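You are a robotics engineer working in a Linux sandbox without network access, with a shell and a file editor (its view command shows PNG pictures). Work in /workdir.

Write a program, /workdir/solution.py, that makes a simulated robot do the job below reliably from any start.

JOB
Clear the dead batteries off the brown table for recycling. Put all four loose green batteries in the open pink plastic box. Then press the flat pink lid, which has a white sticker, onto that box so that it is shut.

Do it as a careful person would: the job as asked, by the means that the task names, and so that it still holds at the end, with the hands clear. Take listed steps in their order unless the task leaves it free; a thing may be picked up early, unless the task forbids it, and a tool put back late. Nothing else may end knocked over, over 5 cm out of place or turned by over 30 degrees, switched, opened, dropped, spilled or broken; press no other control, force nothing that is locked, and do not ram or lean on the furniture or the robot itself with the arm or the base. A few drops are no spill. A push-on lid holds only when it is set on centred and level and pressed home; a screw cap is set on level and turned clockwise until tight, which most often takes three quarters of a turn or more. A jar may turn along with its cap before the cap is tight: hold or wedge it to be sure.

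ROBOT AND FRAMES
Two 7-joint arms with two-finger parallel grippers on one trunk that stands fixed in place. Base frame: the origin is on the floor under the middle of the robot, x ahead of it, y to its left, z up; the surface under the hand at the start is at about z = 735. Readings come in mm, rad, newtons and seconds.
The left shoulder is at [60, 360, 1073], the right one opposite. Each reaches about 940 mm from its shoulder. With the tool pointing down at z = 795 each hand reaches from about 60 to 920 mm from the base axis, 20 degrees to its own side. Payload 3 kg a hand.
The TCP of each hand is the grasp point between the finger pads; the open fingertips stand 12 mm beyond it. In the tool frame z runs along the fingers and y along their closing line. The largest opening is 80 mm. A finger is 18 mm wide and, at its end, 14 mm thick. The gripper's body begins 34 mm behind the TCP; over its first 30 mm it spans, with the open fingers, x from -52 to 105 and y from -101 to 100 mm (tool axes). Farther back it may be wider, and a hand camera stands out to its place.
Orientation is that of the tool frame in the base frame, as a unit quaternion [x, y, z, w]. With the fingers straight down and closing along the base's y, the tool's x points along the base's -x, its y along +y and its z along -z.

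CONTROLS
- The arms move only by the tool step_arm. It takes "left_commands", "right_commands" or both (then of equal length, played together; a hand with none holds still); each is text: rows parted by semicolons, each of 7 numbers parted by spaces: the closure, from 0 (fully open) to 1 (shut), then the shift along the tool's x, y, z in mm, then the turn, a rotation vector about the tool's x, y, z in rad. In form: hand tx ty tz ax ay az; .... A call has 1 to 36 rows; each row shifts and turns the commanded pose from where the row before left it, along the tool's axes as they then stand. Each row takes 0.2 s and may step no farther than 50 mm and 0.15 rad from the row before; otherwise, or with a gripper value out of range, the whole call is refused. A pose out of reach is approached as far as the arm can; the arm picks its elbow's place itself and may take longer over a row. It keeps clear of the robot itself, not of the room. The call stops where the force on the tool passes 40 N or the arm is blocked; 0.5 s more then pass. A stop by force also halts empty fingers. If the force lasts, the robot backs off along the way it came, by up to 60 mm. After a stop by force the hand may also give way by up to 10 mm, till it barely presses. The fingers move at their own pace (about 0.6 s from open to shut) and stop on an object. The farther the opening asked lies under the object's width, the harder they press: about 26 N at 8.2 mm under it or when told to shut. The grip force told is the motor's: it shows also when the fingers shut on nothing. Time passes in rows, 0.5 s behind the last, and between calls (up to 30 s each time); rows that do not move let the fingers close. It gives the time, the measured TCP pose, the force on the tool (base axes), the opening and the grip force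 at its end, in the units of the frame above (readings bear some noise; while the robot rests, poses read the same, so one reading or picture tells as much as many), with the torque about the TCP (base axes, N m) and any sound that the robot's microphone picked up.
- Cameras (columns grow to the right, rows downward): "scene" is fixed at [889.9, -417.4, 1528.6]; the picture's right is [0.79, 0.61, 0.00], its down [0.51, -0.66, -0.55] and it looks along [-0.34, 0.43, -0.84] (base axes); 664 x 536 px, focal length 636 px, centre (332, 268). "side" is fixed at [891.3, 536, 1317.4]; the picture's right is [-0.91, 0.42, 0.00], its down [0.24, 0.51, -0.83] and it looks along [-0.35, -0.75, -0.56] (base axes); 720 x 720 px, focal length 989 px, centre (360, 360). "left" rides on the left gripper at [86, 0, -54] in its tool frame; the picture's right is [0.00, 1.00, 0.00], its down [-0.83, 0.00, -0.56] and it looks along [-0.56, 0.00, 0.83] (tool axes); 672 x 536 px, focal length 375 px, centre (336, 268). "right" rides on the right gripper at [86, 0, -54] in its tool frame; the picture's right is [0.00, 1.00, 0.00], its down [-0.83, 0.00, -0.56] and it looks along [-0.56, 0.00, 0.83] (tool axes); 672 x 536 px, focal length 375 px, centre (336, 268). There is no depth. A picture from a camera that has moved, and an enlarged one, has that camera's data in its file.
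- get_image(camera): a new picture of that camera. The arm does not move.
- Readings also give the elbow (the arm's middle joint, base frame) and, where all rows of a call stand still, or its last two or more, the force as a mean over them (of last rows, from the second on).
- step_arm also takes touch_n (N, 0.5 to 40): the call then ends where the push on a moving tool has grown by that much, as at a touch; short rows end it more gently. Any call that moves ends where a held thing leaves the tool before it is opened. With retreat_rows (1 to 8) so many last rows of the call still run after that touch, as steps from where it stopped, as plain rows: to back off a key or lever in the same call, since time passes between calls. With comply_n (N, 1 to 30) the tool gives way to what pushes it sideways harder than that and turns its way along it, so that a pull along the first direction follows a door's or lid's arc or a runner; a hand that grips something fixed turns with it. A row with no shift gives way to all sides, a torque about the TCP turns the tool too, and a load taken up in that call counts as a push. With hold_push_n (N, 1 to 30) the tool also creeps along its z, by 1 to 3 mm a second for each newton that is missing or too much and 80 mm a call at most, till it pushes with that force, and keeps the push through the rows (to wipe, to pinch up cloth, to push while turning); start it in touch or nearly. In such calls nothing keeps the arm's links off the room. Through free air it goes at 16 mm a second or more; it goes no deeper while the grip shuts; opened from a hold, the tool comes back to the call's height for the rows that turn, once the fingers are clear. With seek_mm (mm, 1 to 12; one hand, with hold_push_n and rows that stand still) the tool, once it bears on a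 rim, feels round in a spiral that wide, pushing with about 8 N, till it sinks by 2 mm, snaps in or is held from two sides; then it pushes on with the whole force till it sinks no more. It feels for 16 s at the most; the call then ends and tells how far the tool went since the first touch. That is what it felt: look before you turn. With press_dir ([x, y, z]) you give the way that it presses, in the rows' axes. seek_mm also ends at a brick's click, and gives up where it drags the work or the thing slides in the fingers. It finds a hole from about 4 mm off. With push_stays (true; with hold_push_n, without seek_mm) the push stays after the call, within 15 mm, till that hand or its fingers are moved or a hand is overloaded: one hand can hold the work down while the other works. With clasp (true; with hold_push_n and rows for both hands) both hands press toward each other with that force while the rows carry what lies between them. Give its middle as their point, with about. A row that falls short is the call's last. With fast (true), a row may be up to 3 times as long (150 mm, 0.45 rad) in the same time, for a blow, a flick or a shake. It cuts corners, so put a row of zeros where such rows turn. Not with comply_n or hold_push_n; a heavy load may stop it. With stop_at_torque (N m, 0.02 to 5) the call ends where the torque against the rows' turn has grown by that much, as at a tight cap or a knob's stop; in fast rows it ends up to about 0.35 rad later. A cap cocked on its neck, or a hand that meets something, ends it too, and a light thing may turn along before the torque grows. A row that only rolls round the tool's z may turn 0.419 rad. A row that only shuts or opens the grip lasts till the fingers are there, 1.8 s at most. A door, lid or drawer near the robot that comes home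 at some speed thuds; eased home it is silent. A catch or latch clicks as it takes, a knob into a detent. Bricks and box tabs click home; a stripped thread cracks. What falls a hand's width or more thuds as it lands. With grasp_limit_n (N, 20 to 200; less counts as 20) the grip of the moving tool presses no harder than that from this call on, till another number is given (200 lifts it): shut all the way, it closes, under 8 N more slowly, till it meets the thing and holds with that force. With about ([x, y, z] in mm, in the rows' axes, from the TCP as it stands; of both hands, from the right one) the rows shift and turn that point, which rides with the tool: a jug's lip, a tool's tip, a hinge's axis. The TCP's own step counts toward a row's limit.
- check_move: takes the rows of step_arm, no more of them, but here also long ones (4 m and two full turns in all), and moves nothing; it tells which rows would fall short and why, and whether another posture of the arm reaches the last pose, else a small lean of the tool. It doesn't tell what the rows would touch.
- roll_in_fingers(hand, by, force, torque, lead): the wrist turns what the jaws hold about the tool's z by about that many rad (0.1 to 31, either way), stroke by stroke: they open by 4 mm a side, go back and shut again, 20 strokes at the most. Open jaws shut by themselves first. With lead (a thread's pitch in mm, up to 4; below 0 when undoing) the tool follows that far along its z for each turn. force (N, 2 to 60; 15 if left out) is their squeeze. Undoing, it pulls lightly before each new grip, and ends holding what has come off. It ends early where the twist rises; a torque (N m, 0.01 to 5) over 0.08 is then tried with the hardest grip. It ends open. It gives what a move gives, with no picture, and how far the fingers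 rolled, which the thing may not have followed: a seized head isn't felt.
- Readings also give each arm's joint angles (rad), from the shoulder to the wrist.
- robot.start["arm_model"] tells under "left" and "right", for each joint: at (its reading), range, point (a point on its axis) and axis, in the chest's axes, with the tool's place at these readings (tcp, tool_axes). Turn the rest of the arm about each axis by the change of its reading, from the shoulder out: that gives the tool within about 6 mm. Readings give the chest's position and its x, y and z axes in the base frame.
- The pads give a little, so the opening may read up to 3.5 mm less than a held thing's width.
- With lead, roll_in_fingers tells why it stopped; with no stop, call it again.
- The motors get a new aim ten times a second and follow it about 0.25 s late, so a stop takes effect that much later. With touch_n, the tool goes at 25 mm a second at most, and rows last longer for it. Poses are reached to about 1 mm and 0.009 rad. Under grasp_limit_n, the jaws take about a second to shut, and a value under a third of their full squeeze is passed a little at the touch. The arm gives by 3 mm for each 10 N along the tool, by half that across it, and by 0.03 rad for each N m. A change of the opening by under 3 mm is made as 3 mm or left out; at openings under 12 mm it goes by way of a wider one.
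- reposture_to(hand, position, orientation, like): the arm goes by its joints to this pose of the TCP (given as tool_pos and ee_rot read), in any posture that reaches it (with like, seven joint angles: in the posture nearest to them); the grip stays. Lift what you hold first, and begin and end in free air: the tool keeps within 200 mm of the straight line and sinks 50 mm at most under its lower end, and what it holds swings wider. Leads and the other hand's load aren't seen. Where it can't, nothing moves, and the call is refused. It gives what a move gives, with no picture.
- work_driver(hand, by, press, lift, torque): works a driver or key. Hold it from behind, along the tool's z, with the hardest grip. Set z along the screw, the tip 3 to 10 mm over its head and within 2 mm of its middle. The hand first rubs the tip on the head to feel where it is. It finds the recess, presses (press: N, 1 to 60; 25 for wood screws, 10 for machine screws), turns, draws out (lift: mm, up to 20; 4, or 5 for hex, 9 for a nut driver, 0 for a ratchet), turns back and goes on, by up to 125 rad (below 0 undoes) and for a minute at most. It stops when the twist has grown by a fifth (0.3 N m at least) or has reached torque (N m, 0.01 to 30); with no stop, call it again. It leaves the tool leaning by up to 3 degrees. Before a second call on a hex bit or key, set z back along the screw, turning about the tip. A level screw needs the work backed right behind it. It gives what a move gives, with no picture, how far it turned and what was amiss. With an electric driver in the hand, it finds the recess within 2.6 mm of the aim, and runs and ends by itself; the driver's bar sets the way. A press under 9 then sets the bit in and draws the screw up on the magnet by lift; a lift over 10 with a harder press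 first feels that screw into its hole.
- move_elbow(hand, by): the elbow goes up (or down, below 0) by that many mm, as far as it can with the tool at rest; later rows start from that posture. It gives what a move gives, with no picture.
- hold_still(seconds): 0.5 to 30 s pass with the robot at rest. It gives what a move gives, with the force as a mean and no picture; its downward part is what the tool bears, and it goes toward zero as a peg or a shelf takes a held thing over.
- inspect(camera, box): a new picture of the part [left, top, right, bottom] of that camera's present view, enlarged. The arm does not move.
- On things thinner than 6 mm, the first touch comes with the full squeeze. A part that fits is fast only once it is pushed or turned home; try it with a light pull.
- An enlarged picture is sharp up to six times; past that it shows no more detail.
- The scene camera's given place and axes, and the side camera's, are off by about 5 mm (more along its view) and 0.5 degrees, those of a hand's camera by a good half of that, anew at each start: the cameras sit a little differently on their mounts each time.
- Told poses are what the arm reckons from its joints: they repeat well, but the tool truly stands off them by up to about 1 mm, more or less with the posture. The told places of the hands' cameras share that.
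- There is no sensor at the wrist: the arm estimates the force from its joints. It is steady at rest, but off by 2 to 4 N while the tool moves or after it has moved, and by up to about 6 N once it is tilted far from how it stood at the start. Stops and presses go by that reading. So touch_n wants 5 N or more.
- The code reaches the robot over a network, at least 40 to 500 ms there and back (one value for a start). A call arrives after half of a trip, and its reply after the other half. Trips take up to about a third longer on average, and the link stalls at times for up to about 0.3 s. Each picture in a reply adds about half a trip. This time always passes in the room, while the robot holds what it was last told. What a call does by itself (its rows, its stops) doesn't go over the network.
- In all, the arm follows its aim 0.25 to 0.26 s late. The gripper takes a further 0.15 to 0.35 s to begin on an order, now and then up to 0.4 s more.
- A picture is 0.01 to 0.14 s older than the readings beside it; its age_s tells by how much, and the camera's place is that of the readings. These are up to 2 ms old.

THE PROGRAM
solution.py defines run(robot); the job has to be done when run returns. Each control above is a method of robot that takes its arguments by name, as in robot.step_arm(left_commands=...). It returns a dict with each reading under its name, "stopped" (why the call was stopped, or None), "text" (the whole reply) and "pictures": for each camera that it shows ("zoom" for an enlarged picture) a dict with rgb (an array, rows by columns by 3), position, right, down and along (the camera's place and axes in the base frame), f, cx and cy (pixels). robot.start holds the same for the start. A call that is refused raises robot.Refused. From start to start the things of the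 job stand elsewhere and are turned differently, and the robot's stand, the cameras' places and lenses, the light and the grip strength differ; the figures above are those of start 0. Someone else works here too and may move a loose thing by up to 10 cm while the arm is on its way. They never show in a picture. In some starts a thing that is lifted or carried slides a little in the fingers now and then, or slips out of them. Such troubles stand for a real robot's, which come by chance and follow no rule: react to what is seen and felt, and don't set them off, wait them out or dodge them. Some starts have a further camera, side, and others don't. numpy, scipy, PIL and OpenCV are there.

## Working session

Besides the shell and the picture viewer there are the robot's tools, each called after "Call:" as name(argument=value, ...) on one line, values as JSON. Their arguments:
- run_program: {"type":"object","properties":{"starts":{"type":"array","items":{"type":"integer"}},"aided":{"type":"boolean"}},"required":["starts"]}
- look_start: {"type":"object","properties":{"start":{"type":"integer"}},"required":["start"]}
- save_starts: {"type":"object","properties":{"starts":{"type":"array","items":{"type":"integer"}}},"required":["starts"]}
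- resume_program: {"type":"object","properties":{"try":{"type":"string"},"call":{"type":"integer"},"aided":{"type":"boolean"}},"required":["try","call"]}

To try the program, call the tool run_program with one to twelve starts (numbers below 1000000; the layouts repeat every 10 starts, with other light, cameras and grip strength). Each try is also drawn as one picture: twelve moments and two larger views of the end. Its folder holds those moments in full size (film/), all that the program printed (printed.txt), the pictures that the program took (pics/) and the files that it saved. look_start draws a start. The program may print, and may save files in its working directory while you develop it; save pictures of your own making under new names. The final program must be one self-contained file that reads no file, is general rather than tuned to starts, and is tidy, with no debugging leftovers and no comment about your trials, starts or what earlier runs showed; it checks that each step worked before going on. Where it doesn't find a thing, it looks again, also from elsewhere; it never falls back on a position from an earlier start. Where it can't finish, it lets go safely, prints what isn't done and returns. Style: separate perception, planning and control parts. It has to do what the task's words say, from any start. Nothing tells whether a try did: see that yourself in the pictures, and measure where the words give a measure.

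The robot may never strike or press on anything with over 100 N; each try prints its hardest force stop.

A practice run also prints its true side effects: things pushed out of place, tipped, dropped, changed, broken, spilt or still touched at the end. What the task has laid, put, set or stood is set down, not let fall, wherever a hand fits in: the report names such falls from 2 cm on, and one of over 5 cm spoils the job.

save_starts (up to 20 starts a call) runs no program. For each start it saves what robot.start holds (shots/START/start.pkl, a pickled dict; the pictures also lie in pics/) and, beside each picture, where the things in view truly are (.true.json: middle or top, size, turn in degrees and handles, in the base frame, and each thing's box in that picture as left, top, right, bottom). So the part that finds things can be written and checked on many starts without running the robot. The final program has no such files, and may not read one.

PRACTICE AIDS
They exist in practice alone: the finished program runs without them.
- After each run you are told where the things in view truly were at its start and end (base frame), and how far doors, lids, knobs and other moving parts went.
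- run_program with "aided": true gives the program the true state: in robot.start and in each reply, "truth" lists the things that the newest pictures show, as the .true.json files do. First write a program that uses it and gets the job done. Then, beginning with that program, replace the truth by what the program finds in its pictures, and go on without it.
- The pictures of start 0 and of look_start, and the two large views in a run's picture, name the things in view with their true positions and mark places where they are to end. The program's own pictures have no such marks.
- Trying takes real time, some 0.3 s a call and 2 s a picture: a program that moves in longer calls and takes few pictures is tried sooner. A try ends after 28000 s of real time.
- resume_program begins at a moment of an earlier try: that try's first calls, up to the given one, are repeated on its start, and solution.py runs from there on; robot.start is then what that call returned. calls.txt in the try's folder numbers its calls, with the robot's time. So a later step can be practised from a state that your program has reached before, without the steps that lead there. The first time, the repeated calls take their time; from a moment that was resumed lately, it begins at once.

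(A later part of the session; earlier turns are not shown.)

```bash
cd /workdir; ls; ls runs | tail -20; wc -l work/src/*.py; cat work/build.sh; cat work/debug.py
```

```text
pics
runs
shots
solution.py
start0
work
011_start25
011_start26
011_start27
011_start28
011_start29
012_start23
012_start24
012_start28
013_start30
013_start31
013_start32
013_start33
013_start34
013_start35
013_start36
013_start37
013_start38
013_start39
014_start20
014_start30
  122 work/src/p0.py
  420 work/src/p1.py
  312 work/src/p2.py
  555 work/src/p3.py
 1409 total
#!/bin/bash
# build.sh [debug] [extra files]
cd /workdir/work
cat src/p0.py src/p1.py src/p2.py src/p3.py > ../solution.py
if [ "$1" = debug ]; then shift; cat debug.py "$@" >> ../solution.py; fi
cd ..; python -c "import solution" && wc -l solution.py; rm -rf __pycache__


# ---------------- development logging (not part of the final program) ----------------
import pickle as _pk, time as _tm
import builtins as _bi
def print(*a):
    txt = ' '.join(str(x) for x in a)
    with open('log.txt', 'a') as f: f.write(txt + '\n')
    if not txt[:4].strip().isdigit() and not txt.startswith(' '): _bi.print(_T.get('n'), txt)
_LOG = []; _T = {'truth': None}
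np.set_printoptions(suppress=True, linewidth=200, precision=1)
def _ts(name):
    out = []
    for t in _T['truth'] or []:
        if t['name'] == name and t['centre'][0] < 900: out.append(t)
    return out
def _err(s, name, view):
    if s is None: return 'None'
    txt = '(%.1f,%.1f,%.1fd q%.2f)' % (*s.xy, math.degrees(s.angle), s.quality)
    ts = _ts(name)
    if not ts: return txt
    t = min(ts, key=lambda t: np.linalg.norm(s.xy - t['centre'][:2])); a = math.radians(t['yaw'])
    c = np.array(t['centre'][:2], float)
    if name == 'battery': a += math.pi/2
    if name == 'box lid': c += 2*heading(a+math.pi/2)
    e = (s.xy-c) @ view.tool.axes[:2, :2]
    return txt + ' err[%.1f %.1f %.1fd]' % (*e, math.degrees(wrap(s.angle-a)))
def _wrap(name, show):
    f = globals()[name]
    def g(*a, **k):
        r = f(*a, **k); print('      ', name, show(r, *a)); return r
    globals()[name] = g
_wrap('find_box', lambda r, v, *a: _err(r, 'plastic box', v))
_wrap('box_under_lid', lambda r, v, *a: _err(r, 'plastic box', v))
_wrap('find_lid', lambda r, v, *a: _err(r, 'box lid', v))
_wrap('loose_batteries', lambda r, v, *a: ' '.join(_err(b, 'battery', v) for b in r))
_wrap('batteries_in_box', lambda r, v, box: ' '.join('%s/%.0fd/q%.2f' % (b.xy, math.degrees(wrap(b.angle-math.pi/2)), b.quality) for b in r) + ' TRUE ' + ' '.join('%s z%.0f' % (box.local(np.array(t['centre'][:2])), t['centre'][2]) for t in _ts('battery') if box.covers(np.array(t['centre'][:2]), BOX)))
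for _n in ('plan_drag',): _wrap(_n, lambda r, *a: r)
_wrap('calibrate_mount', lambda r, v: None if r is None else np.r_[r[:3], np.degrees(r[3:])].round(2).tolist())
def _sh(r, v, g):
    if r is None: return None
    F = v.tool.carrying(r); b, A = F.base, F.axes; p = Rotation.from_matrix(A).as_euler('ZYX', degrees=True)
    return 'base %s room %s ypr %s ' % (r.base, b, p) + _err(Spot(b[:2], math.radians(p[0])), 'box lid', v) + str([(t['centre'], t['tilt']) for t in _ts('box lid')])
_wrap('find_hold', _sh)
_wrap('find_lid_by_box', lambda r, v, box: '%s TRUE %s' % (r and (r.base, Rotation.from_matrix(r.axes).as_euler('ZYX', degrees=True)), [(t['centre'], t['yaw'], t['tilt']) for t in _ts('box lid') + _ts('plastic box')]))
for _n in ('grip_battery', 'grip_lid'): _wrap(_n, lambda r, *a: 'xy %s open %.0f width %.0f room %.1f' % (r.spot.xy, r.opening, r.width, r.room) + ' slide %d' % r.slide)
_wrap('plan_slot', lambda r, *a: np.array(r))
_wrap('choose_closer', lambda r, *a: r and (r[0], round(math.degrees(r[1]), 1), r[2]))
_wrap('free_place', lambda r, *a: r)
_wrap('seating_pose', lambda r, *a: r and (r.position, round(math.degrees(r.yaw), 1), np.degrees(r.lean)))
_step = Link.step
def _lstep(self, **a):
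    r = _step(self, **a); _T['n'] = _T.get('n', 0)+1
    h = 'left' if 'left_commands' in a else 'right'
    p = Pose.of(np.array(r[h+'_tool_pos']), Rotation.from_quat(r[h+'_ee_rot']).as_matrix())
    print('%3d %5.1fs %-5s n%-2d %s yaw %.1f lean %s gap %.1f/%.0fN F %s %s %s %s' % (_T['n'], r['clock'], h, a[h+'_commands'].count(';')+1, p.position, math.degrees(p.yaw), np.degrees(p.lean), r[h+'_finger_gap'], r[h+'_gripper_force'], np.array(r[h+'_ft_force']),
          {k: v for k, v in a.items() if 'commands' not in k} or '', (r['stopped'] or '').replace('the force on the tool changed by as much as was asked', 'TOUCH').split('; the commanded')[0][:110], [l for l in r['text'].splitlines() if 'heard' in l] or ''))
    return r
Link.step = _lstep
_look = Hand.look
def _hlook(self):
    rob = self.link.robot; gi = rob.get_image
    class R:
        def get_image(s, **k):
            r = gi(**k); _T['truth'] = r.get('truth'); _T['pic'] = r['pictures'][k['camera']]; return r
    self.link.robot = R(); _T['n'] = _T.get('n', 0)+1
    print('%3d LOOK %s' % (_T['n'], self.name))
    try: v = _look(self)
    finally: self.link.robot = rob
    _LOG.append(dict(n=_T['n'], hand=self.name, pic={k: x for k, x in _T['pic'].items() if k != 'rgb'}, tcp=v.tool.base, gap=v.gap, mount=v.mount, holds=v.holds_battery, lid=self.load is LID, truth=_T['truth']))
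    _pk.dump(_LOG, open('views.pkl', 'wb'))
    if self.load is BATTERY:
        for t in _ts('battery'):
            d = (np.array(t['centre'])-v.tool.base) @ v.tool.axes
            if np.linalg.norm(d) < 35: print('       INHAND', d, 'tilt', t['tilt'])
    return v
Hand.look = _hlook

_follow = Hand.follow
def _hfollow(self, *legs, **o):
    r = _follow(self, *legs, **o)
    if not r and not o and self.pose.distance(self.aim) > 1.8: print('       miss', (self.pose.position-self.aim.position))
    return r
Hand.follow = _hfollow
MOST_STEPS = 18
```

```bash
cd /workdir; cat work/src/p0.py work/src/p1.py
```

```text
"""Put the four loose batteries into the pink box, then press its lid on.

Lengths are in mm and angles in rad, in the base frame unless a name says otherwise.
The file has three parts: perception, planning and control.
"""
import contextlib
import itertools
import math
from dataclasses import dataclass, replace
from functools import cached_property

import cv2
import numpy as np
from scipy.ndimage import gaussian_filter1d, map_coordinates
from scipy.optimize import least_squares
from scipy.spatial.transform import Rotation

TABLE_Z = 735.0
BATTERY_COUNT = 4


@dataclass(frozen=True)
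class Shape:
    """A thing's footprint, and the heights over its base between which its outline shows."""
    length: float
    width: float
    low: float
    high: float


BATTERY = Shape(50.0, 14.0, 0.0, 14.0)
BOX = Shape(122.1, 66.2, 3.7, 31.8)
LID = Shape(126.3, 70.3, 2.0, 3.0)
LID_WITH_SKIRT = Shape(126.0, 70.0, -3.0, 3.0)
RIM_Z = TABLE_Z + 32.0
BOX_FLOOR = 4.0
BOX_WALL = 1.5
LID_TAB = 4.0
STICKER_AREA = 24.5 * 44.5
STICKER = np.array([[-38.6, 31.8, 4.0], [-44.6, -12.4, 4.0], [-20.6, -15.6, 4.0], [-14.6, 28.6, 4.0]])


def wrap(angle, period=math.pi):
    """The angle nearest to zero among those that differ from it by whole periods."""
    return (angle + period / 2) % period - period / 2


def heading(angle):
    return np.array([math.cos(angle), math.sin(angle)])


def lifted(xy, z):
    """Points of the table's plane, put at height z."""
    xy = np.asarray(xy, float)
    return np.concatenate([xy, np.full(xy.shape[:-1] + (1,), z)], axis=-1)


@dataclass(frozen=True, eq=False)
class Spot:
    """Where an oblong thing lies: its middle, its length's direction and how well it was seen."""
    xy: np.ndarray
    angle: float
    quality: float = 0.0

    @property
    def axes(self):
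        return np.array([heading(self.angle), heading(self.angle + math.pi / 2)])

    def at(self, local):
        """The places that lie so far along and across the thing."""
        return self.xy + np.asarray(local, float) @ self.axes

    def local(self, xy):
        return (xy - self.xy) @ self.axes.T

    def covers(self, xy, shape, margin=0.0):
        half = np.array([shape.length, shape.width]) / 2 + margin
        return np.all(np.abs(self.local(xy)) <= half, axis=-1)

    def turned(self):
        """The same place, with length and width swapped."""
        return replace(self, angle=self.angle + math.pi / 2)

    def distance(self, other):
        return float(np.linalg.norm(self.xy - other.xy))

    def close_to(self, other, distance, angle):
        return self.distance(other) < distance and abs(wrap(self.angle - other.angle)) < angle


@dataclass(frozen=True, eq=False)
class Frame:
    """How a thing sits in space: the middle of its base, and its axes as columns."""
    base: np.ndarray
    axes: np.ndarray

    @classmethod
    def level(cls, spot, z):
        return cls(lifted(spot.xy, z), Rotation.from_euler('z', spot.angle).as_matrix())

    @property
    def spot(self):
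        return Spot(self.base[:2], math.atan2(self.axes[1, 0], self.axes[0, 0]))

    def lies_level_at(self, z):
        return abs(self.base[2] - z) < 9 and self.axes[2, 2] > math.cos(0.12)

    def at(self, local):
        return self.base + local @ self.axes.T

    def local(self, points):
        return (points - self.base) @ self.axes

    def relative(self, other):
        """The other frame, as seen from this one."""
        return Frame(self.local(other.base), self.axes.T @ other.axes)

    def carrying(self, relative):
        """Where a frame is that rides on this one."""
        return Frame(self.at(relative.base), self.axes @ relative.axes)


# ======================================================================================
# Perception
# ======================================================================================

CAMERA_AT = np.array([86.0, 0.0, -54.0])
CAMERA_AXES = np.array([[0.0, 1.0, 0.0], [-0.8266, 0.0, -0.5628], [-0.5628, 0.0, 0.8266]]).T
MOUNT_SPREAD = np.array([3.0, 3.0, 4.0, 0.0044, 0.0044, 0.0044])


def camera_on_tool(mount):
    """mount is how the camera sits off its nominal place: a shift and a turn, in its own axes."""
    off = Frame(mount[:3], Rotation.from_rotvec(mount[3:]).as_matrix())
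    return Frame(CAMERA_AT, CAMERA_AXES).carrying(off)


class Grid:
    """A patch of the table's plane, cut into square cells: rows run along x, columns along y."""

    def __init__(self, middle, half, cell):
        self.cell = cell
        self.corner = np.asarray(middle, float) - half
        counts = np.round(2 * np.broadcast_to(half, 2) / cell).astype(int) + 1
        self.xy = self.corner + cell * np.moveaxis(np.indices(counts), 0, -1)

    def read(self, cells, xy):
        index = np.moveaxis((xy - self.corner) / self.cell, -1, 0)
        return map_coordinates(cells, index, order=1, mode='constant')

    def room(self, free):
        """For each cell, how far it is to the nearest one that is not free."""
        free = np.pad(free.astype(np.uint8), 1)
        return (cv2.distanceTransform(free, cv2.DIST_L2, 5)[1:-1, 1:-1] - 0.5) * self.cell


class View:
    """A picture of a hand's camera, with its geometry and with its pixels sorted by colour."""

    def __init__(self, picture, tcp, gap, mount, holds_battery=False):
        told = np.column_stack([picture['right'], picture['down'], picture['along']])
        self.tool = Frame(tcp, Rotation.from_matrix(told @ CAMERA_AXES.T).as_matrix())
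        self.gap, self.mount, self.holds_battery = gap, mount, holds_battery
        self.focal, self.centre = picture['f'], np.array([picture['cx'], picture['cy']])
        self.rgb = np.asarray(picture['rgb'], np.float32)

    @property
    def camera(self):
        return self.tool.carrying(camera_on_tool(self.mount))

    def project_from_tool(self, points, mount=None):
        seen = camera_on_tool(self.mount if mount is None else mount).local(points)
        return self.centre + self.focal * seen[..., :2] / np.maximum(seen[..., 2:], 1.0)

    def project(self, points):
        return self.project_from_tool(self.tool.local(points))

    def top_view(self, layer, grid, *heights):
        """A per-pixel score laid on the grid. A cell gets its least score over the heights."""
        layer = (layer * self.clear).astype(np.float32)
        maps = [(self.project(lifted(grid.xy, z)) - 0.5).astype(np.float32) for z in heights]
        return np.min([cv2.remap(layer, np.clip(m, -9, 9999), None, cv2.INTER_LINEAR)
                       for m in maps], axis=0)

    @cached_property
    def clear(self):
        """The pixels that the fingers, and a battery between them, leave free."""
        inner = self.gap / 2 - 2
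        solids = [[(x, side * y, z) for z, half, thick in ((12, 10, 15), (-8, 11, 21), (-34, 16, 40))
                   for x in (-half, half) for y in (inner, inner + thick)] for side in (-1, 1)]
        if self.holds_battery:
            solids.append([(x, y, z) for x in (-30, 30) for y in (-8, 8) for z in (-2, 19)])
        mask = np.ones(self.rgb.shape[:2], np.uint8)
        for solid in solids:
            corners = self.project_from_tool(np.array(solid, float))
            cv2.fillConvexPoly(mask, cv2.convexHull(corners.astype(np.int32)), 0)
        return mask.astype(bool)

    @cached_property
    def smooth(self):
        return cv2.GaussianBlur(self.rgb, (0, 0), 1.2) + 2

    @cached_property
    def tints(self):
        """How much greener and bluer than the table's wood each pixel is."""
        red, green, blue = cv2.split(self.smooth)
        brown = (blue < 0.45 * green) & (green < 0.9 * red)
        if not brown.any():
            brown = ~brown
        green, blue = green / red, blue / red
        return green / np.median(green[brown]) - 1, blue - np.median(blue[brown])

    @cached_property
    def wood(self):
        greener, bluer = self.tints
        return (bluer < 0.12) | ((bluer < 0.3) & (bluer < 2 * greener + 0.06) & (greener < 0.2))

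    @cached_property
    def pink(self):
        greener, bluer = self.tints
        return (np.minimum(bluer - 2 * greener, bluer) > 0.12) & (greener < 0.22)

    @cached_property
    def teal(self):
        red, green, blue = cv2.split(self.smooth)
        return (self.tints[0] > 0.8) & (blue < 1.3 * green) & (green > red + 8)

    @cached_property
    def white(self):
        """White things, but not the lettering on batteries."""
        greener, bluer = self.tints
        bright = self.smooth[..., 1] > np.percentile(self.smooth[..., 1][self.wood], 60)
        on_battery = cv2.morphologyEx(self.teal.astype(np.uint8), cv2.MORPH_CLOSE, np.ones((25, 25)))
        return bright & (greener > 0.22) & (bluer > 0.5) & (on_battery == 0)

    @cached_property
    def plastic(self):
        """The blue channel, scaled to about 1 on pink plastic. It is near 0.2 on wood."""
        blue = cv2.GaussianBlur(self.rgb[..., 2], (0, 0), 0.7)
        pink = blue[self.pink & self.clear]
        return blue / (np.median(pink) if pink.size > 500 else 100.0)


def sample(image, pixels):
    return map_coordinates(image, [pixels[..., 1] - 0.5, pixels[..., 0] - 0.5], order=1)


def edge_points(edges, count=12):
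    """Points along picture edges (which run anticlockwise round a thing) and their outward normals."""
    start, run = edges[..., :1, :], edges[..., 1:, :] - edges[..., :1, :]
    normals = run[..., ::-1] * [-1, 1] / (np.linalg.norm(run, axis=-1, keepdims=True) + 1e-9)
    return start + np.linspace(0, 1, count)[:, None] * run, normals


def fit_edges(feature, usable, edges_of, start, spread, reaches, least_step):
    """Adjust parameters till the edges that they predict lie where the feature drops.

    Returns the parameters, and for each edge the shares of it that were in sight and confirmed.
    """
    usable = usable.astype(np.float32)
    params = np.array(start, float)
    for reach in reaches:
        points, normals = edge_points(edges_of(params))
        offsets = np.arange(-reach - 3.5, reach + 3.6, 0.5)
        lines = points[..., None, :] + offsets[:, None] * normals[..., None, :]
        in_sight = sample(usable, lines) > 0.99
        drop = -2 * gaussian_filter1d(sample(feature, lines), 2, axis=-1, order=1)
        drop *= gaussian_filter1d(in_sight.astype(float), 2, axis=-1) > 0.995
        peak = drop[..., 7:-7].argmax(axis=-1)[..., None] + 7
        before, best, after = (np.take_along_axis(drop, peak + k, -1)[..., 0] for k in (-1, 0, 1))
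        nudge = np.clip(0.5 * (before - after) / (before - 2 * best + after - 1e-9), -0.5, 0.5)
        found = points + (offsets[peak[..., 0]] + 0.5 * nudge)[..., None] * normals
        strong = best > least_step

        def misses(trial):
            on_edge, outward = edge_points(edges_of(trial), 1)
            return ((found - on_edge) * outward).sum(axis=-1)

        params = least_squares(lambda trial: np.r_[misses(trial)[strong], (trial - start) / spread],
                               params, x_scale=spread, loss='cauchy', f_scale=max(reach / 4, 0.7),
                               max_nfev=20).x
    confirmed = strong & (np.abs(misses(params)) < 1.3)
    return params, in_sight.all(axis=-1).mean(axis=-1), confirmed.mean(axis=-1)


def calibrate_mount(view):
    """Find how the camera sits on the hand from the black finger pads. None if they don't show."""
    pad = np.array([[(9, 6.5, 8.91), (9, 2, 8.91)], [(9, 8.86, -4), (9, 8.86, 8)],
                    [(-7, 7.96, -6), (6, 7.96, -6)], [(-8.12, 2, -6), (-8.12, 6, -6)]])
    pad = pad + [0, view.gap / 2, 0]
    pads = np.concatenate([pad, pad[:, ::-1] * [1, -1, 1]])
    darkness = -np.log(cv2.GaussianBlur(view.rgb.max(axis=2), (0, 0), 0.7) + 40)

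    steps = np.arange(-9, 9.1, 0.6)
    shifts = np.stack(np.meshgrid(steps, steps, 1.6 * steps[::2]), axis=-1).reshape(-1, 3)
    shifted = pads - (shifts @ CAMERA_AXES.T)[:, None, None]
    points, normals = edge_points(view.project_from_tool(shifted, np.zeros(6)), 5)
    contrast = sample(darkness, points - 3 * normals) - sample(darkness, points + 3 * normals)
    shift = shifts[np.clip(contrast, -0.3, 0.3).sum(axis=(1, 2)).argmax()]

    mount, _, confirmed = fit_edges(darkness, np.ones(darkness.shape),
                                    lambda trial: view.project_from_tool(pads, trial),
                                    np.r_[shift, 0, 0, 0], MOUNT_SPREAD, (6, 3), 0.01)
    return mount if confirmed.mean() > 0.6 else None


def outline(shape, frame, eye):
    """The straight parts of a thing's silhouette: two edges a side, sparing corners and middles."""
    half = np.array([shape.length, shape.width]) / 2
    seen_from = frame.local(eye)
    edges = []
    for out in np.array([(1, 0), (0, 1), (-1, 0), (0, -1)]):
        along = np.array([-out[1], out[0]])
        depth, reach = half @ np.abs(out), half @ np.abs(along) - 10
        z = shape.low if seen_from[:2] @ out > depth else shape.high
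        for span in ((-1.0, -0.3), (0.3, 1.0)):
            edges.append([[*(depth * out + share * reach * along), z] for share in span])
    return frame.at(np.array(edges))


def trust(in_sight, confirmed):
    """How well an outline bears out a fit: 0 unless both an end and a long side are confirmed."""
    sides = confirmed[:8].reshape(4, 2).mean(axis=1)
    if min(sides[0::2].max(), sides[1::2].max()) < 0.3:
        return 0.0
    return float(min(confirmed.sum() / max(in_sight.sum(), 5.0), 1.0))


def fit_shape(view, shape, guess, tilt, rise=3.0, marks=np.empty((0, 3)), usable=None,
              reaches=(10, 5, 3), least_step=0.025):
    """Fit a pink thing to its edges, and to those of a brighter patch on it with corners at marks.

    tilt and rise are how far it may well lean and lie off the guess.
    Returns its frame and the trust in that.
    """
    patch = np.stack([marks + share * (np.roll(marks, -1, 0) - marks) for share in (0.1, 0.9)], 1)
    eye = view.camera.base

    def placed(params):
        return Frame(guess.base + params[:3], Rotation.from_rotvec(params[3:]).as_matrix() @ guess.axes)

    def edges_of(params):
        frame = placed(params)
        return view.project(np.r_[outline(shape, frame, eye), frame.at(patch)])

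    params, *support = fit_edges(view.plastic, view.clear if usable is None else usable, edges_of,
                                 np.zeros(6), np.array([20, 20, rise, tilt, tilt, 0.3]),
                                 reaches, least_step)
    return placed(params), trust(*support)


def refine(view, shape, spot, tilt=1e-5, **options):
    """fit_shape for a thing that should lie level on the table. No trust if it doesn't."""
    frame, quality = fit_shape(view, shape, Frame.level(spot, TABLE_Z), tilt, **options)
    return replace(frame.spot, quality=quality * frame.lies_level_at(TABLE_Z))


def best_rectangle(score, grid, shape, border, border_weight=1.0, bonus=None):
    """The spot where a footprint best covers high scores with low ones round it."""
    radius = int((math.hypot(shape.length, shape.width) / 2 + 1.5 * border) / grid.cell)
    around = Grid((0, 0), radius * grid.cell, grid.cell).xy
    best = Spot(grid.corner, 0.0, -math.inf)
    for angle in np.radians(np.arange(0, 180, 5)):
        template = Spot(np.zeros(2), angle)
        inside = template.covers(around, shape)
        ring = template.covers(around, shape, border) & ~inside
        inside, ring = inside / inside.sum(), ring / ring.sum()
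        match = cv2.filter2D(score, -1, inside - border_weight * ring, borderType=cv2.BORDER_CONSTANT)
        if bonus is not None:
            match += np.minimum(cv2.filter2D(bonus, -1, inside, borderType=cv2.BORDER_CONSTANT), 0.6)
        cell = np.unravel_index(match.argmax(), match.shape)
        if match[cell] > best.quality:
            best = Spot(grid.xy[cell], angle, float(match[cell]))
    return best


def find_lid(view, grid):
    """The lid lying on the table: flat, pink, with a white sticker."""
    z = TABLE_Z + LID.high
    sticker = view.top_view(view.white, grid, z) * (LID.length * LID.width / STICKER_AREA)
    score = view.top_view(1.0 * view.pink - view.wood, grid, z)
    rough = best_rectangle(score, grid, LID, 8, bonus=sticker)
    lid = refine(view, LID, rough, tilt=0.02)
    face = lid.covers(grid.xy, LID, -3)
    if lid.quality < 0.6 or not face.any() or score[face].mean() < 0.45:
        return None
    return lid if 0.15 < sticker[face].mean() < 2.0 else None


def find_box(view, grid, lid=None):
    """The open box: pink from its floor up to its rim."""
    layer = 1.0 * view.pink + 0.5 * view.teal - view.wood - view.white
    score = view.top_view(layer, grid, TABLE_Z + BOX.low, TABLE_Z + BOX.high)
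    if lid is not None:
        score[lid.covers(grid.xy, LID)] = -1
    rough = best_rectangle(score, grid, BOX, 8)
    box = refine(view, BOX, rough)
    return box if rough.quality > 0.7 and box.quality > 0.6 else None


def find_batteries(view, grid, base_z=TABLE_Z):
    """The batteries that lie at that height within the grid."""
    axis_z = base_z + BATTERY.width / 2
    teal = view.top_view(view.teal, grid, axis_z) > 0.5
    lettering = view.top_view(~view.wood & ~view.pink, grid, axis_z) > 0.5
    body = teal | (lettering & (grid.room(~teal) < 3))
    count, labels, stats, _ = cv2.connectedComponentsWithStats(body.astype(np.uint8))
    area = BATTERY.length * BATTERY.width / grid.cell ** 2
    found = []
    for label in np.flatnonzero(stats[:, cv2.CC_STAT_AREA] > 0.4 * area):
        blob = labels == label
        if label == 0 or blob.sum() > 8 * area or teal[blob].mean() < 0.3:
            continue
        cells = grid.xy[blob]
        patch = Grid(cells.mean(axis=0), np.ptp(cells, axis=0).max() / 2 + 15, grid.cell)
        left = grid.read(blob.astype(np.float32), patch.xy)
        while left.sum() > 0.4 * area:
            rough = best_rectangle(left, patch, BATTERY, 4, border_weight=0.3)
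            sight = sight_across(view, rough, axis_z)
            seen = replace(BATTERY, width=BATTERY.width / sight[2])
            rough = best_rectangle(left, patch, seen, 4, border_weight=0.3)
            if left[rough.covers(patch.xy, seen)].mean() < 0.5:
                break
            own = rough.covers(patch.xy, seen, 2.0) & (left > 0.5)
            found.append(battery_from_cells(view, patch.xy[own], axis_z, rough.quality))
            left[own] = 0
    return found


def sight_across(view, battery, axis_z):
    """The unit vector, square to a battery's axis, that points most nearly at the camera."""
    axis = lifted(battery.axes[0], 0)
    to_eye = view.camera.base - lifted(battery.xy, axis_z)
    across = to_eye - axis * (to_eye @ axis)
    return across / np.linalg.norm(across)


def battery_from_cells(view, cells, axis_z, quality):
    """A battery's spot from the top-view cells of its mantle, whose seen side bulges to the eye."""
    axis = np.linalg.eigh(np.cov(cells.T))[1][:, 1]
    seen = Spot(cells.mean(axis=0), math.atan2(axis[1], axis[0]), quality)
    bulge = math.pi / 8 * BATTERY.width * sight_across(view, seen, axis_z)
    to_eye = view.camera.base - lifted(seen.xy, axis_z)
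    return replace(seen, xy=seen.xy + to_eye[:2] * bulge[2] / to_eye[2] - bulge[:2])


def loose_batteries(view, grid, box):
    """The batteries outside the box that the picture shows whole."""
    def whole(battery):
        ends = battery.at([(along, 0) for along in np.linspace(-0.55, 0.55, 7) * BATTERY.length])
        pixels = view.project(lifted(ends, TABLE_Z + BATTERY.width / 2))
        return sample(view.clear.astype(np.float32), pixels).min() > 0.5

    return [battery for battery in find_batteries(view, grid)
            if whole(battery) and not (box and box.covers(battery.xy, BOX))]


def batteries_in_box(view, box):
    """The batteries on the box's floor, in the box's own frame."""
    found = find_batteries(view, Grid(box.xy, 85, 1.0), TABLE_Z + BOX_FLOOR)
    return [Spot(box.local(battery.xy), battery.angle - box.angle, battery.quality)
            for battery in found if box.covers(battery.xy, BOX, -2)]


def tab_side(view, lid):
    """+1 or -1: across which long side the lid's tab stands out."""
    strip = np.array([(along, LID.width / 2 + out) for along in range(-8, 9) for out in (1.5, 2.5)])
    plastic = [sample(view.plastic, view.project(lifted(lid.at(strip * [1, side]), TABLE_Z + 2))).mean()
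               for side in (1, -1)]
    return 1 if plastic[0] > plastic[1] else -1


def find_hold(view, guess):
    """The held lid's frame relative to the tool. None if its outline isn't near the guess."""
    for reaches in ((12, 6, 3), (40, 20, 10, 5, 3)):
        lid, quality = fit_shape(view, LID_WITH_SKIRT, view.tool.carrying(guess), 0.1, reaches=reaches)
        if quality > 0.7:
            return view.tool.relative(lid)
    return None


def box_under_lid(view, box, hold):
    """Measure the box beside and through the held lid."""
    half = [LID.length / 2 - 1, LID.width / 2 - 1, 0]
    corners = view.tool.carrying(hold).at(np.array([(1, 1, 0), (-1, 1, 0), (-1, -1, 0), (1, -1, 0)]) * half)
    usable = view.clear.astype(np.uint8)
    cv2.polylines(usable, [view.project(corners).astype(np.int32)], True, 0, 22)
    return refine(view, BOX, box, usable=usable, least_step=0.012)


def sticker_frames(view):
    """Frames of the lid that would put its sticker on a bright, white quadrangle."""
    lens = np.array([[view.focal, 0, view.centre[0]], [0, view.focal, view.centre[1]], [0, 0, 1]])
    for brightness in (1.2, 1.6, 2.0):
        bright = (view.white & view.clear & (view.plastic > brightness)).astype(np.uint8)
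        bright = cv2.morphologyEx(bright, cv2.MORPH_OPEN, np.ones((3, 3)))
        for contour in cv2.findContours(bright, cv2.RETR_EXTERNAL, cv2.CHAIN_APPROX_SIMPLE)[0]:
            hull = cv2.convexHull(contour, clockwise=True)
            corners = cv2.approxPolyDP(hull, 0.04 * cv2.arcLength(hull, True), True)[:, 0] + 0.5
            if len(corners) != 4 or cv2.contourArea(hull) < 600:
                continue
            for first in range(4):
                _, turns, shifts, _ = cv2.solvePnPGeneric(STICKER, np.roll(corners, first, axis=0),
                                                          lens, None, flags=cv2.SOLVEPNP_IPPE)
                for turn, shift in zip(turns, shifts):
                    turn = Rotation.from_rotvec(turn[:, 0]).as_matrix()
                    yield view.camera.carrying(Frame(shift[:, 0], turn))


def find_lid_by_box(view, box):
    """The lid's frame, however it lies on, against or beside the box. Else None."""
    face = lifted(Grid((0, 0), np.array([LID.length, LID.width]) / 2 - 5, 5.0).xy, LID.high)

    def doubt(lid):
        """High where the picture isn't pink, and a little where the box explains the pink as well."""
        pink = sample(1.0 * (view.pink | view.white), view.project(lid.at(face)))
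        return 1 - pink.mean() + 0.25 * box.covers(lid.at(face)[..., :2], BOX).mean()

    options = []
    for lid in sticker_frames(view):
        near = lid.spot.distance(box) < 200 and abs(lid.base[2] - TABLE_Z - 10) < 45
        if near and lid.axes[2, 2] > 0.6 and doubt(lid) < 0.6:
            lid, quality = fit_shape(view, LID_WITH_SKIRT, lid, 0.15, rise=15.0, marks=STICKER,
                                     reaches=(12, 6, 3))
            if quality > 0.65:
                options.append((doubt(lid) - 0.3 * quality, lid))
    return min(options, key=lambda option: option[0])[1] if options else None


class Clutter:
    """How far each place near a thing is from other things, low ones and tall ones."""

    def __init__(self, view, spot, shape):
        self.grid = Grid(spot.xy, 110, 1.0)
        thing = cv2.morphologyEx((~view.wood).astype(np.uint8), cv2.MORPH_OPEN, np.ones((5, 5)))
        own = spot.covers(self.grid.xy, shape, 5)
        low = view.top_view(thing & (~view.pink | (shape is not LID)), self.grid, TABLE_Z + 1, TABLE_Z + 4)
        tall = view.top_view(thing, self.grid, TABLE_Z + BOX.low, TABLE_Z + 18, TABLE_Z + BOX.high - 2)
        self.from_low = self.grid.room((low < 0.5) | own)
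        self.from_tall = self.grid.room((tall < 0.5) | own)
```

```bash
cd /workdir; cat work/src/p2.py
```

```text
# ======================================================================================
# Planning
# ======================================================================================

SIDES = {'left': 1, 'right': -1}
SHOULDERS = {hand: np.array([60.0, 360.0 * side, 1073.0]) for hand, side in SIDES.items()}
WRIST_BACK, WRIST_ASIDE, ARM_REACH = 207.0, 88.0, 712.0
PLUMB_REACH = 778.0
EASY_LEAN, MOST_LEAN_IN_BOX, MOST_LEAN = np.radians([8, 11, 17])
EASY_LID_TILT, MOST_LID_TILT = np.radians([3.5, 5])
LID_PITCHES = np.radians(np.arange(0, 6.1, 0.5))

FULL_OPENING = 80.0
FINGER_WIDTH = 18.0
FINGER_AT_BATTERY = 19.0
FINGERTIP = 12.4
RELEASE_OPENING = 18.5
GRIP_Z = TABLE_Z + FINGERTIP
LID_ON_BOX_Z = RIM_Z + FINGERTIP + 1.5
CARRY_Z = GRIP_Z + 45.0
LOOK_Z = GRIP_Z + 55.0
OVERLOOK_Z = GRIP_Z + 95.0
SEARCH_Z = GRIP_Z + 165.0


def level_axes(angle):
    return Rotation.from_euler('z', angle).as_matrix()


def finger_thickness(height):
    """A finger's thickness so far above its tip."""
    return 14.0 + 0.3 * height


@dataclass(frozen=True, eq=False)
class Pose:
    """A pose of the tool. At yaw 0 the fingers close along y; lean is where they tilt from plumb."""
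    xy: np.ndarray
    z: float
    yaw: float = 0.0
    lean: np.ndarray = (0.0, 0.0)

    @classmethod
    def of(cls, position, axes):
        aside = axes[:2, 2]
        lean = aside * math.atan2(np.linalg.norm(aside), -axes[2, 2]) / (np.linalg.norm(aside) + 1e-12)
        plumb = Rotation.from_rotvec([-lean[1], lean[0], 0]).as_matrix() @ axes
        return cls(position[:2], position[2], math.atan2(-plumb[1, 0], -plumb[0, 0]), lean)

    @property
    def position(self):
        return lifted(self.xy, self.z)

    @property
    def axes(self):
        tilt = Rotation.from_rotvec([self.lean[1], -self.lean[0], 0]).as_matrix()
        return tilt @ level_axes(self.yaw) @ np.diag([-1.0, 1.0, -1.0])

    @property
    def frame(self):
        return Frame(self.position, self.axes)

    def distance(self, other):
        return float(np.linalg.norm(self.position - other.position))

    def raised(self, z):
        return replace(self, z=z)

    def toward(self, other, share):
        def mix(a, b):
            return np.add(a, share * np.subtract(b, a))
        return Pose(mix(self.xy, other.xy), mix(self.z, other.z), mix(self.yaw, other.yaw),
                    mix(self.lean, other.lean))

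    def tip_depth(self, opening):
        """How far the lowest corner of a fingertip lies under the TCP."""
        return FINGERTIP + np.abs(self.axes[2, :2]) @ [FINGER_WIDTH / 2, opening / 2 + 10]


def straight_steps(start, goal, stride):
    """The steps of a straight move, each along the tool's axes as they then stand."""
    turn = abs(goal.yaw - start.yaw) + np.linalg.norm(np.subtract(goal.lean, start.lean))
    count = math.ceil(max(goal.distance(start) / stride, turn / 0.13, 1))
    poses = [start.toward(goal, k / count) for k in range(count + 1)]
    return [np.r_[(b.position - a.position) @ a.axes,
                  Rotation.from_matrix(a.axes.T @ b.axes).as_rotvec()]
            for a, b in zip(poses, poses[1:])]


def azimuth(hand, xy):
    out = xy - SHOULDERS[hand][:2]
    return math.atan2(out[1], out[0])


def stretch(hand, xy):
    """How far out from the hand's shoulder a place lies."""
    return np.linalg.norm(xy - SHOULDERS[hand][:2], axis=-1)


def nearer_hand(xy):
    return min(SIDES, key=lambda hand: stretch(hand, xy))


def facing(hand, xy, angle, present=None):
    """The yaw along that direction which suits the wrist, keeping near the present one if it can."""
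    ahead = azimuth(hand, xy)
    if present is not None:
        yaw = present + wrap(angle - present)
        if abs(yaw - ahead) < math.radians(100):
            return yaw
    return ahead + wrap(angle - ahead)


def within_reach(hand, pose):
    fingers = pose.axes[:, 2]
    wrist = pose.position - WRIST_BACK * fingers - SHOULDERS[hand]
    along = wrist @ fingers
    return math.hypot(np.linalg.norm(wrist - along * fingers) - WRIST_ASIDE, along) <= ARM_REACH


def lean_needed(hand, pose):
    """By how much more the tool has to lean outward for the arm to reach the pose."""
    outward = heading(azimuth(hand, pose.xy))
    for extra in np.radians(np.arange(0, 20, 0.25)):
        if within_reach(hand, replace(pose, lean=pose.lean + extra * outward)):
            return extra
    return math.inf


def leaned(hand, pose, extra):
    return replace(pose, lean=pose.lean + extra * heading(azimuth(hand, pose.xy)))


def lean_at_table(hand, xy):
    return lean_needed(hand, Pose(xy, GRIP_Z - 3))


INNER_HALF = BOX.length / 2 - BOX_WALL
SLOT_LIMIT = INNER_HALF - RELEASE_OPENING / 2 - finger_thickness(BOX.high - BOX_FLOOR) - 2.0


def lean_in_box(hand, box):
    return max(lean_at_table(hand, box.at((along, 0))) for along in (-SLOT_LIMIT, SLOT_LIMIT))


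def choose_battery(loose, box, active):
    """The battery to take next, the hand that takes it, and whether it goes straight to the box."""
    options = []
    for battery in loose:
        for hand in SIDES:
            at_battery, at_box = lean_at_table(hand, battery.xy), lean_in_box(hand, box)
            direct = max(at_battery, at_box) <= EASY_LEAN
            cost = math.degrees(at_battery + (at_box if direct else 2 * EASY_LEAN))
            cost += 0.3 * (hand != active) + stretch(hand, battery.xy) / 1000
            if at_battery <= MOST_LEAN:
                options.append((cost, battery, hand, direct))
    return min(options, key=lambda option: option[0])[1:] if options else None


@dataclass(frozen=True, eq=False)
class Grip:
    """Where to lower the open fingers (they close across the spot), and how much room they have."""
    spot: Spot
    opening: float
    width: float
    slide: float = 0.0
    room: float = 0.0


def roomiest_grip(spot, width, openings, slides, clutter):
    """The grip across a thing, slid along it or not, that leaves the fingers the most room."""
    def room_outside(middle, opening, height, distances):
        patch = [(along, side * (opening / 2 + out)) for side in (-1, 1)
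                 for along in np.linspace(-0.5, 0.5, 5) * FINGER_WIDTH
                 for out in np.linspace(3, finger_thickness(height), 6)]
        return clutter.grid.read(distances, middle.at(patch)).min()

    grips = []
    for slide, opening in itertools.product(slides, openings):
        play = (opening - width) / 2
        for shift in sorted(range(-int(play), int(play) + 1), key=abs):
            middle = Spot(spot.at((slide, shift)), spot.angle)
            room = min(play - abs(shift),
                       room_outside(middle, opening, BATTERY.high, clutter.from_low),
                       room_outside(middle, opening, BOX.high, clutter.from_tall))
            grips.append(Grip(middle, opening, width, slide, room))
    return max(grips, key=lambda grip: grip.room)


def grip_battery(battery, clutter):
    """A grip across the battery's middle; where that is hemmed in, off its middle or on its ends."""
    grips = []
    for spot, width, openings, slides in (
            (battery, BATTERY.width, (32, 28, 24, 21), (0,)),
            (battery, BATTERY.width, (32, 26, 21), (-7, 7, -14, 14)),
            (battery.turned(), BATTERY.length, (66, 58), (0, -3, 3, -6, 6))):
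        grips.append(roomiest_grip(spot, width, openings, slides, clutter))
        if grips[-1].room >= 2:
            break
    return max(grips, key=lambda grip: grip.room)


def lid_grip(lid, tab):
    """The grip across the lid's middle, with one finger on the tab."""
    middle = Spot(lid.at((0, tab * LID_TAB / 2)), lid.angle)
    return Grip(middle, FULL_OPENING, LID.width + LID_TAB)


def grip_lid(lid, tab, clutter):
    grip = lid_grip(lid, tab)
    return roomiest_grip(grip.spot, grip.width, (grip.opening,), (0,), clutter)


def plan_slot(inside):
    """Where along the box to lower a battery, and where to slide it to before letting go.

    The batteries lie crosswise. The fingers need more room than a battery, so each one is lowered
    at a free place and sweeps the others on toward the box's end.
    """
    if not inside:
        return -SLOT_LIMIT, -SLOT_LIMIT
    places = np.array([battery.xy[0] for battery in inside])
    skews = np.array([abs(wrap(battery.angle - math.pi / 2)) for battery in inside])
    widths = BATTERY.width * np.cos(skews) + BATTERY.length * np.sin(skews)
    slots = np.linspace(-SLOT_LIMIT, SLOT_LIMIT, 53)
    room = (np.abs(slots[:, None] - places) - widths / 2).min(axis=1)
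    lower = slots[np.abs(room - (BATTERY.width / 2 + FINGER_AT_BATTERY + 2)).argmin()]
    if len(inside) >= BATTERY_COUNT - 1:
        return lower, lower
    side = 1 if places.mean() < lower else -1
    packed = np.where(skews < 0.5, BATTERY.width, widths)[side * places < side * lower].sum()
    release = packed - INNER_HALF + RELEASE_OPENING / 2 + FINGER_AT_BATTERY
    return lower, side * np.clip(release, -SLOT_LIMIT, side * lower)


def pitched(hand, spot, z, pitch, present=None):
    """The pose over a spot with the fingers closing across it and tilted forward along it."""
    yaw = facing(hand, spot.xy, spot.angle, present)
    return Pose(spot.xy, z, yaw, pitch * heading(yaw))


def viewpoint(hand, spot, z, present, pitch=0.0):
    """A pose over a spot to look at it from: leaning, and standing back if it has to, to reach."""
    pose = pitched(hand, spot, z, pitch, present)
    while lean_needed(hand, pose) > EASY_LEAN:
        pose = replace(pose, xy=pose.xy - 10 * heading(azimuth(hand, pose.xy)))
    return leaned(hand, pose, lean_needed(hand, pose))


def lid_pitch(hand, lid):
    """The least pitch at which the hand can take the lid, with both fingertips down. Else None."""
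    return next((pitch for pitch in LID_PITCHES
                 if within_reach(hand, pitched(hand, lid, GRIP_Z - 3, pitch))), None)


def choose_closer(box, lid):
    """The hand that shuts the box, its pitch, and whether it reaches the lid by itself.

    A pitch that is kept from taking the lid to setting it leaves the lid level; other lean tilts it.
    """
    options = []
    for hand in SIDES:
        at_lid = lid_pitch(hand, lid)
        for pitch in LID_PITCHES:
            tilt = lean_needed(hand, pitched(hand, box, LID_ON_BOX_Z - 3, pitch))
            direct = at_lid is not None and pitch >= at_lid
            cost = math.degrees(tilt + pitch / 5) + 2.0 * (not direct) + stretch(hand, box.xy) / 1000
            if tilt <= EASY_LID_TILT:
                options.append((cost, hand, pitch, direct))
    return min(options, key=lambda option: option[0])[1:] if options else None


def seating_pose(hand, box, hold, present):
    """The pose that sets the held lid on the rim: centred, and as level as the arm's reach allows."""
    def pose_for(axes):
        return Pose.of(lifted(box.xy, RIM_Z) - axes @ hold.base, axes)

    level = pose_for(level_axes(facing(hand, box.xy, box.angle, present)) @ hold.axes.T)
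    tilt = lean_needed(hand, level.raised(level.z - 2))
    return pose_for(leaned(hand, level, tilt).axes) if tilt <= MOST_LID_TILT else None


def free_place(grid, bare, radius, hands, near):
    """A bare place of the table, close to the given one, that all those hands reach plumb."""
    room = grid.room(bare)
    for hand in hands:
        room[stretch(hand, grid.xy) > PLUMB_REACH - 10] = 0
    score = np.minimum(room, radius + 25) - 0.08 * np.linalg.norm(grid.xy - near, axis=-1)
    score[room < 0.75 * radius] = -math.inf
    cell = np.unravel_index(score.argmax(), score.shape)
    return grid.xy[cell] if score[cell] > -math.inf else None


def plan_drag(spot, shape, margin, hands, grid, free):
    """A short slide over free cells to where one of the hands reaches plumb, with a margin round."""
    half = np.array([shape.length, shape.width]) / 2
    body, surround = (spot.at(Grid((0, 0), half + extra, 4.0).xy) for extra in (0, margin))
    blocked = (~free).astype(np.float32)
    options = []
    for length, direction in itertools.product(range(20, 220, 8), np.radians(range(0, 360, 10))):
        shift = length * heading(direction)
        if min(stretch(hand, spot.xy + shift) for hand in hands) <= PLUMB_REACH - (shape is LID) * 12:
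            in_the_way = grid.read(blocked, body + shift / 2).mean()
            in_the_way += grid.read(blocked, surround + shift).mean()
            options.append((length + 500 * in_the_way, shift))
    return min(options, key=lambda option: option[0])[1] if options else None


def leading_point(spot, shape, shift):
    """Where fingers bear on the lid, or in the box, so that it trails them."""
    limit = np.array([shape.length, shape.width]) / 2 - [35, 22]
    return spot.at(np.clip(spot.axes @ shift / np.linalg.norm(shift) * limit[0], -limit, limit))
```

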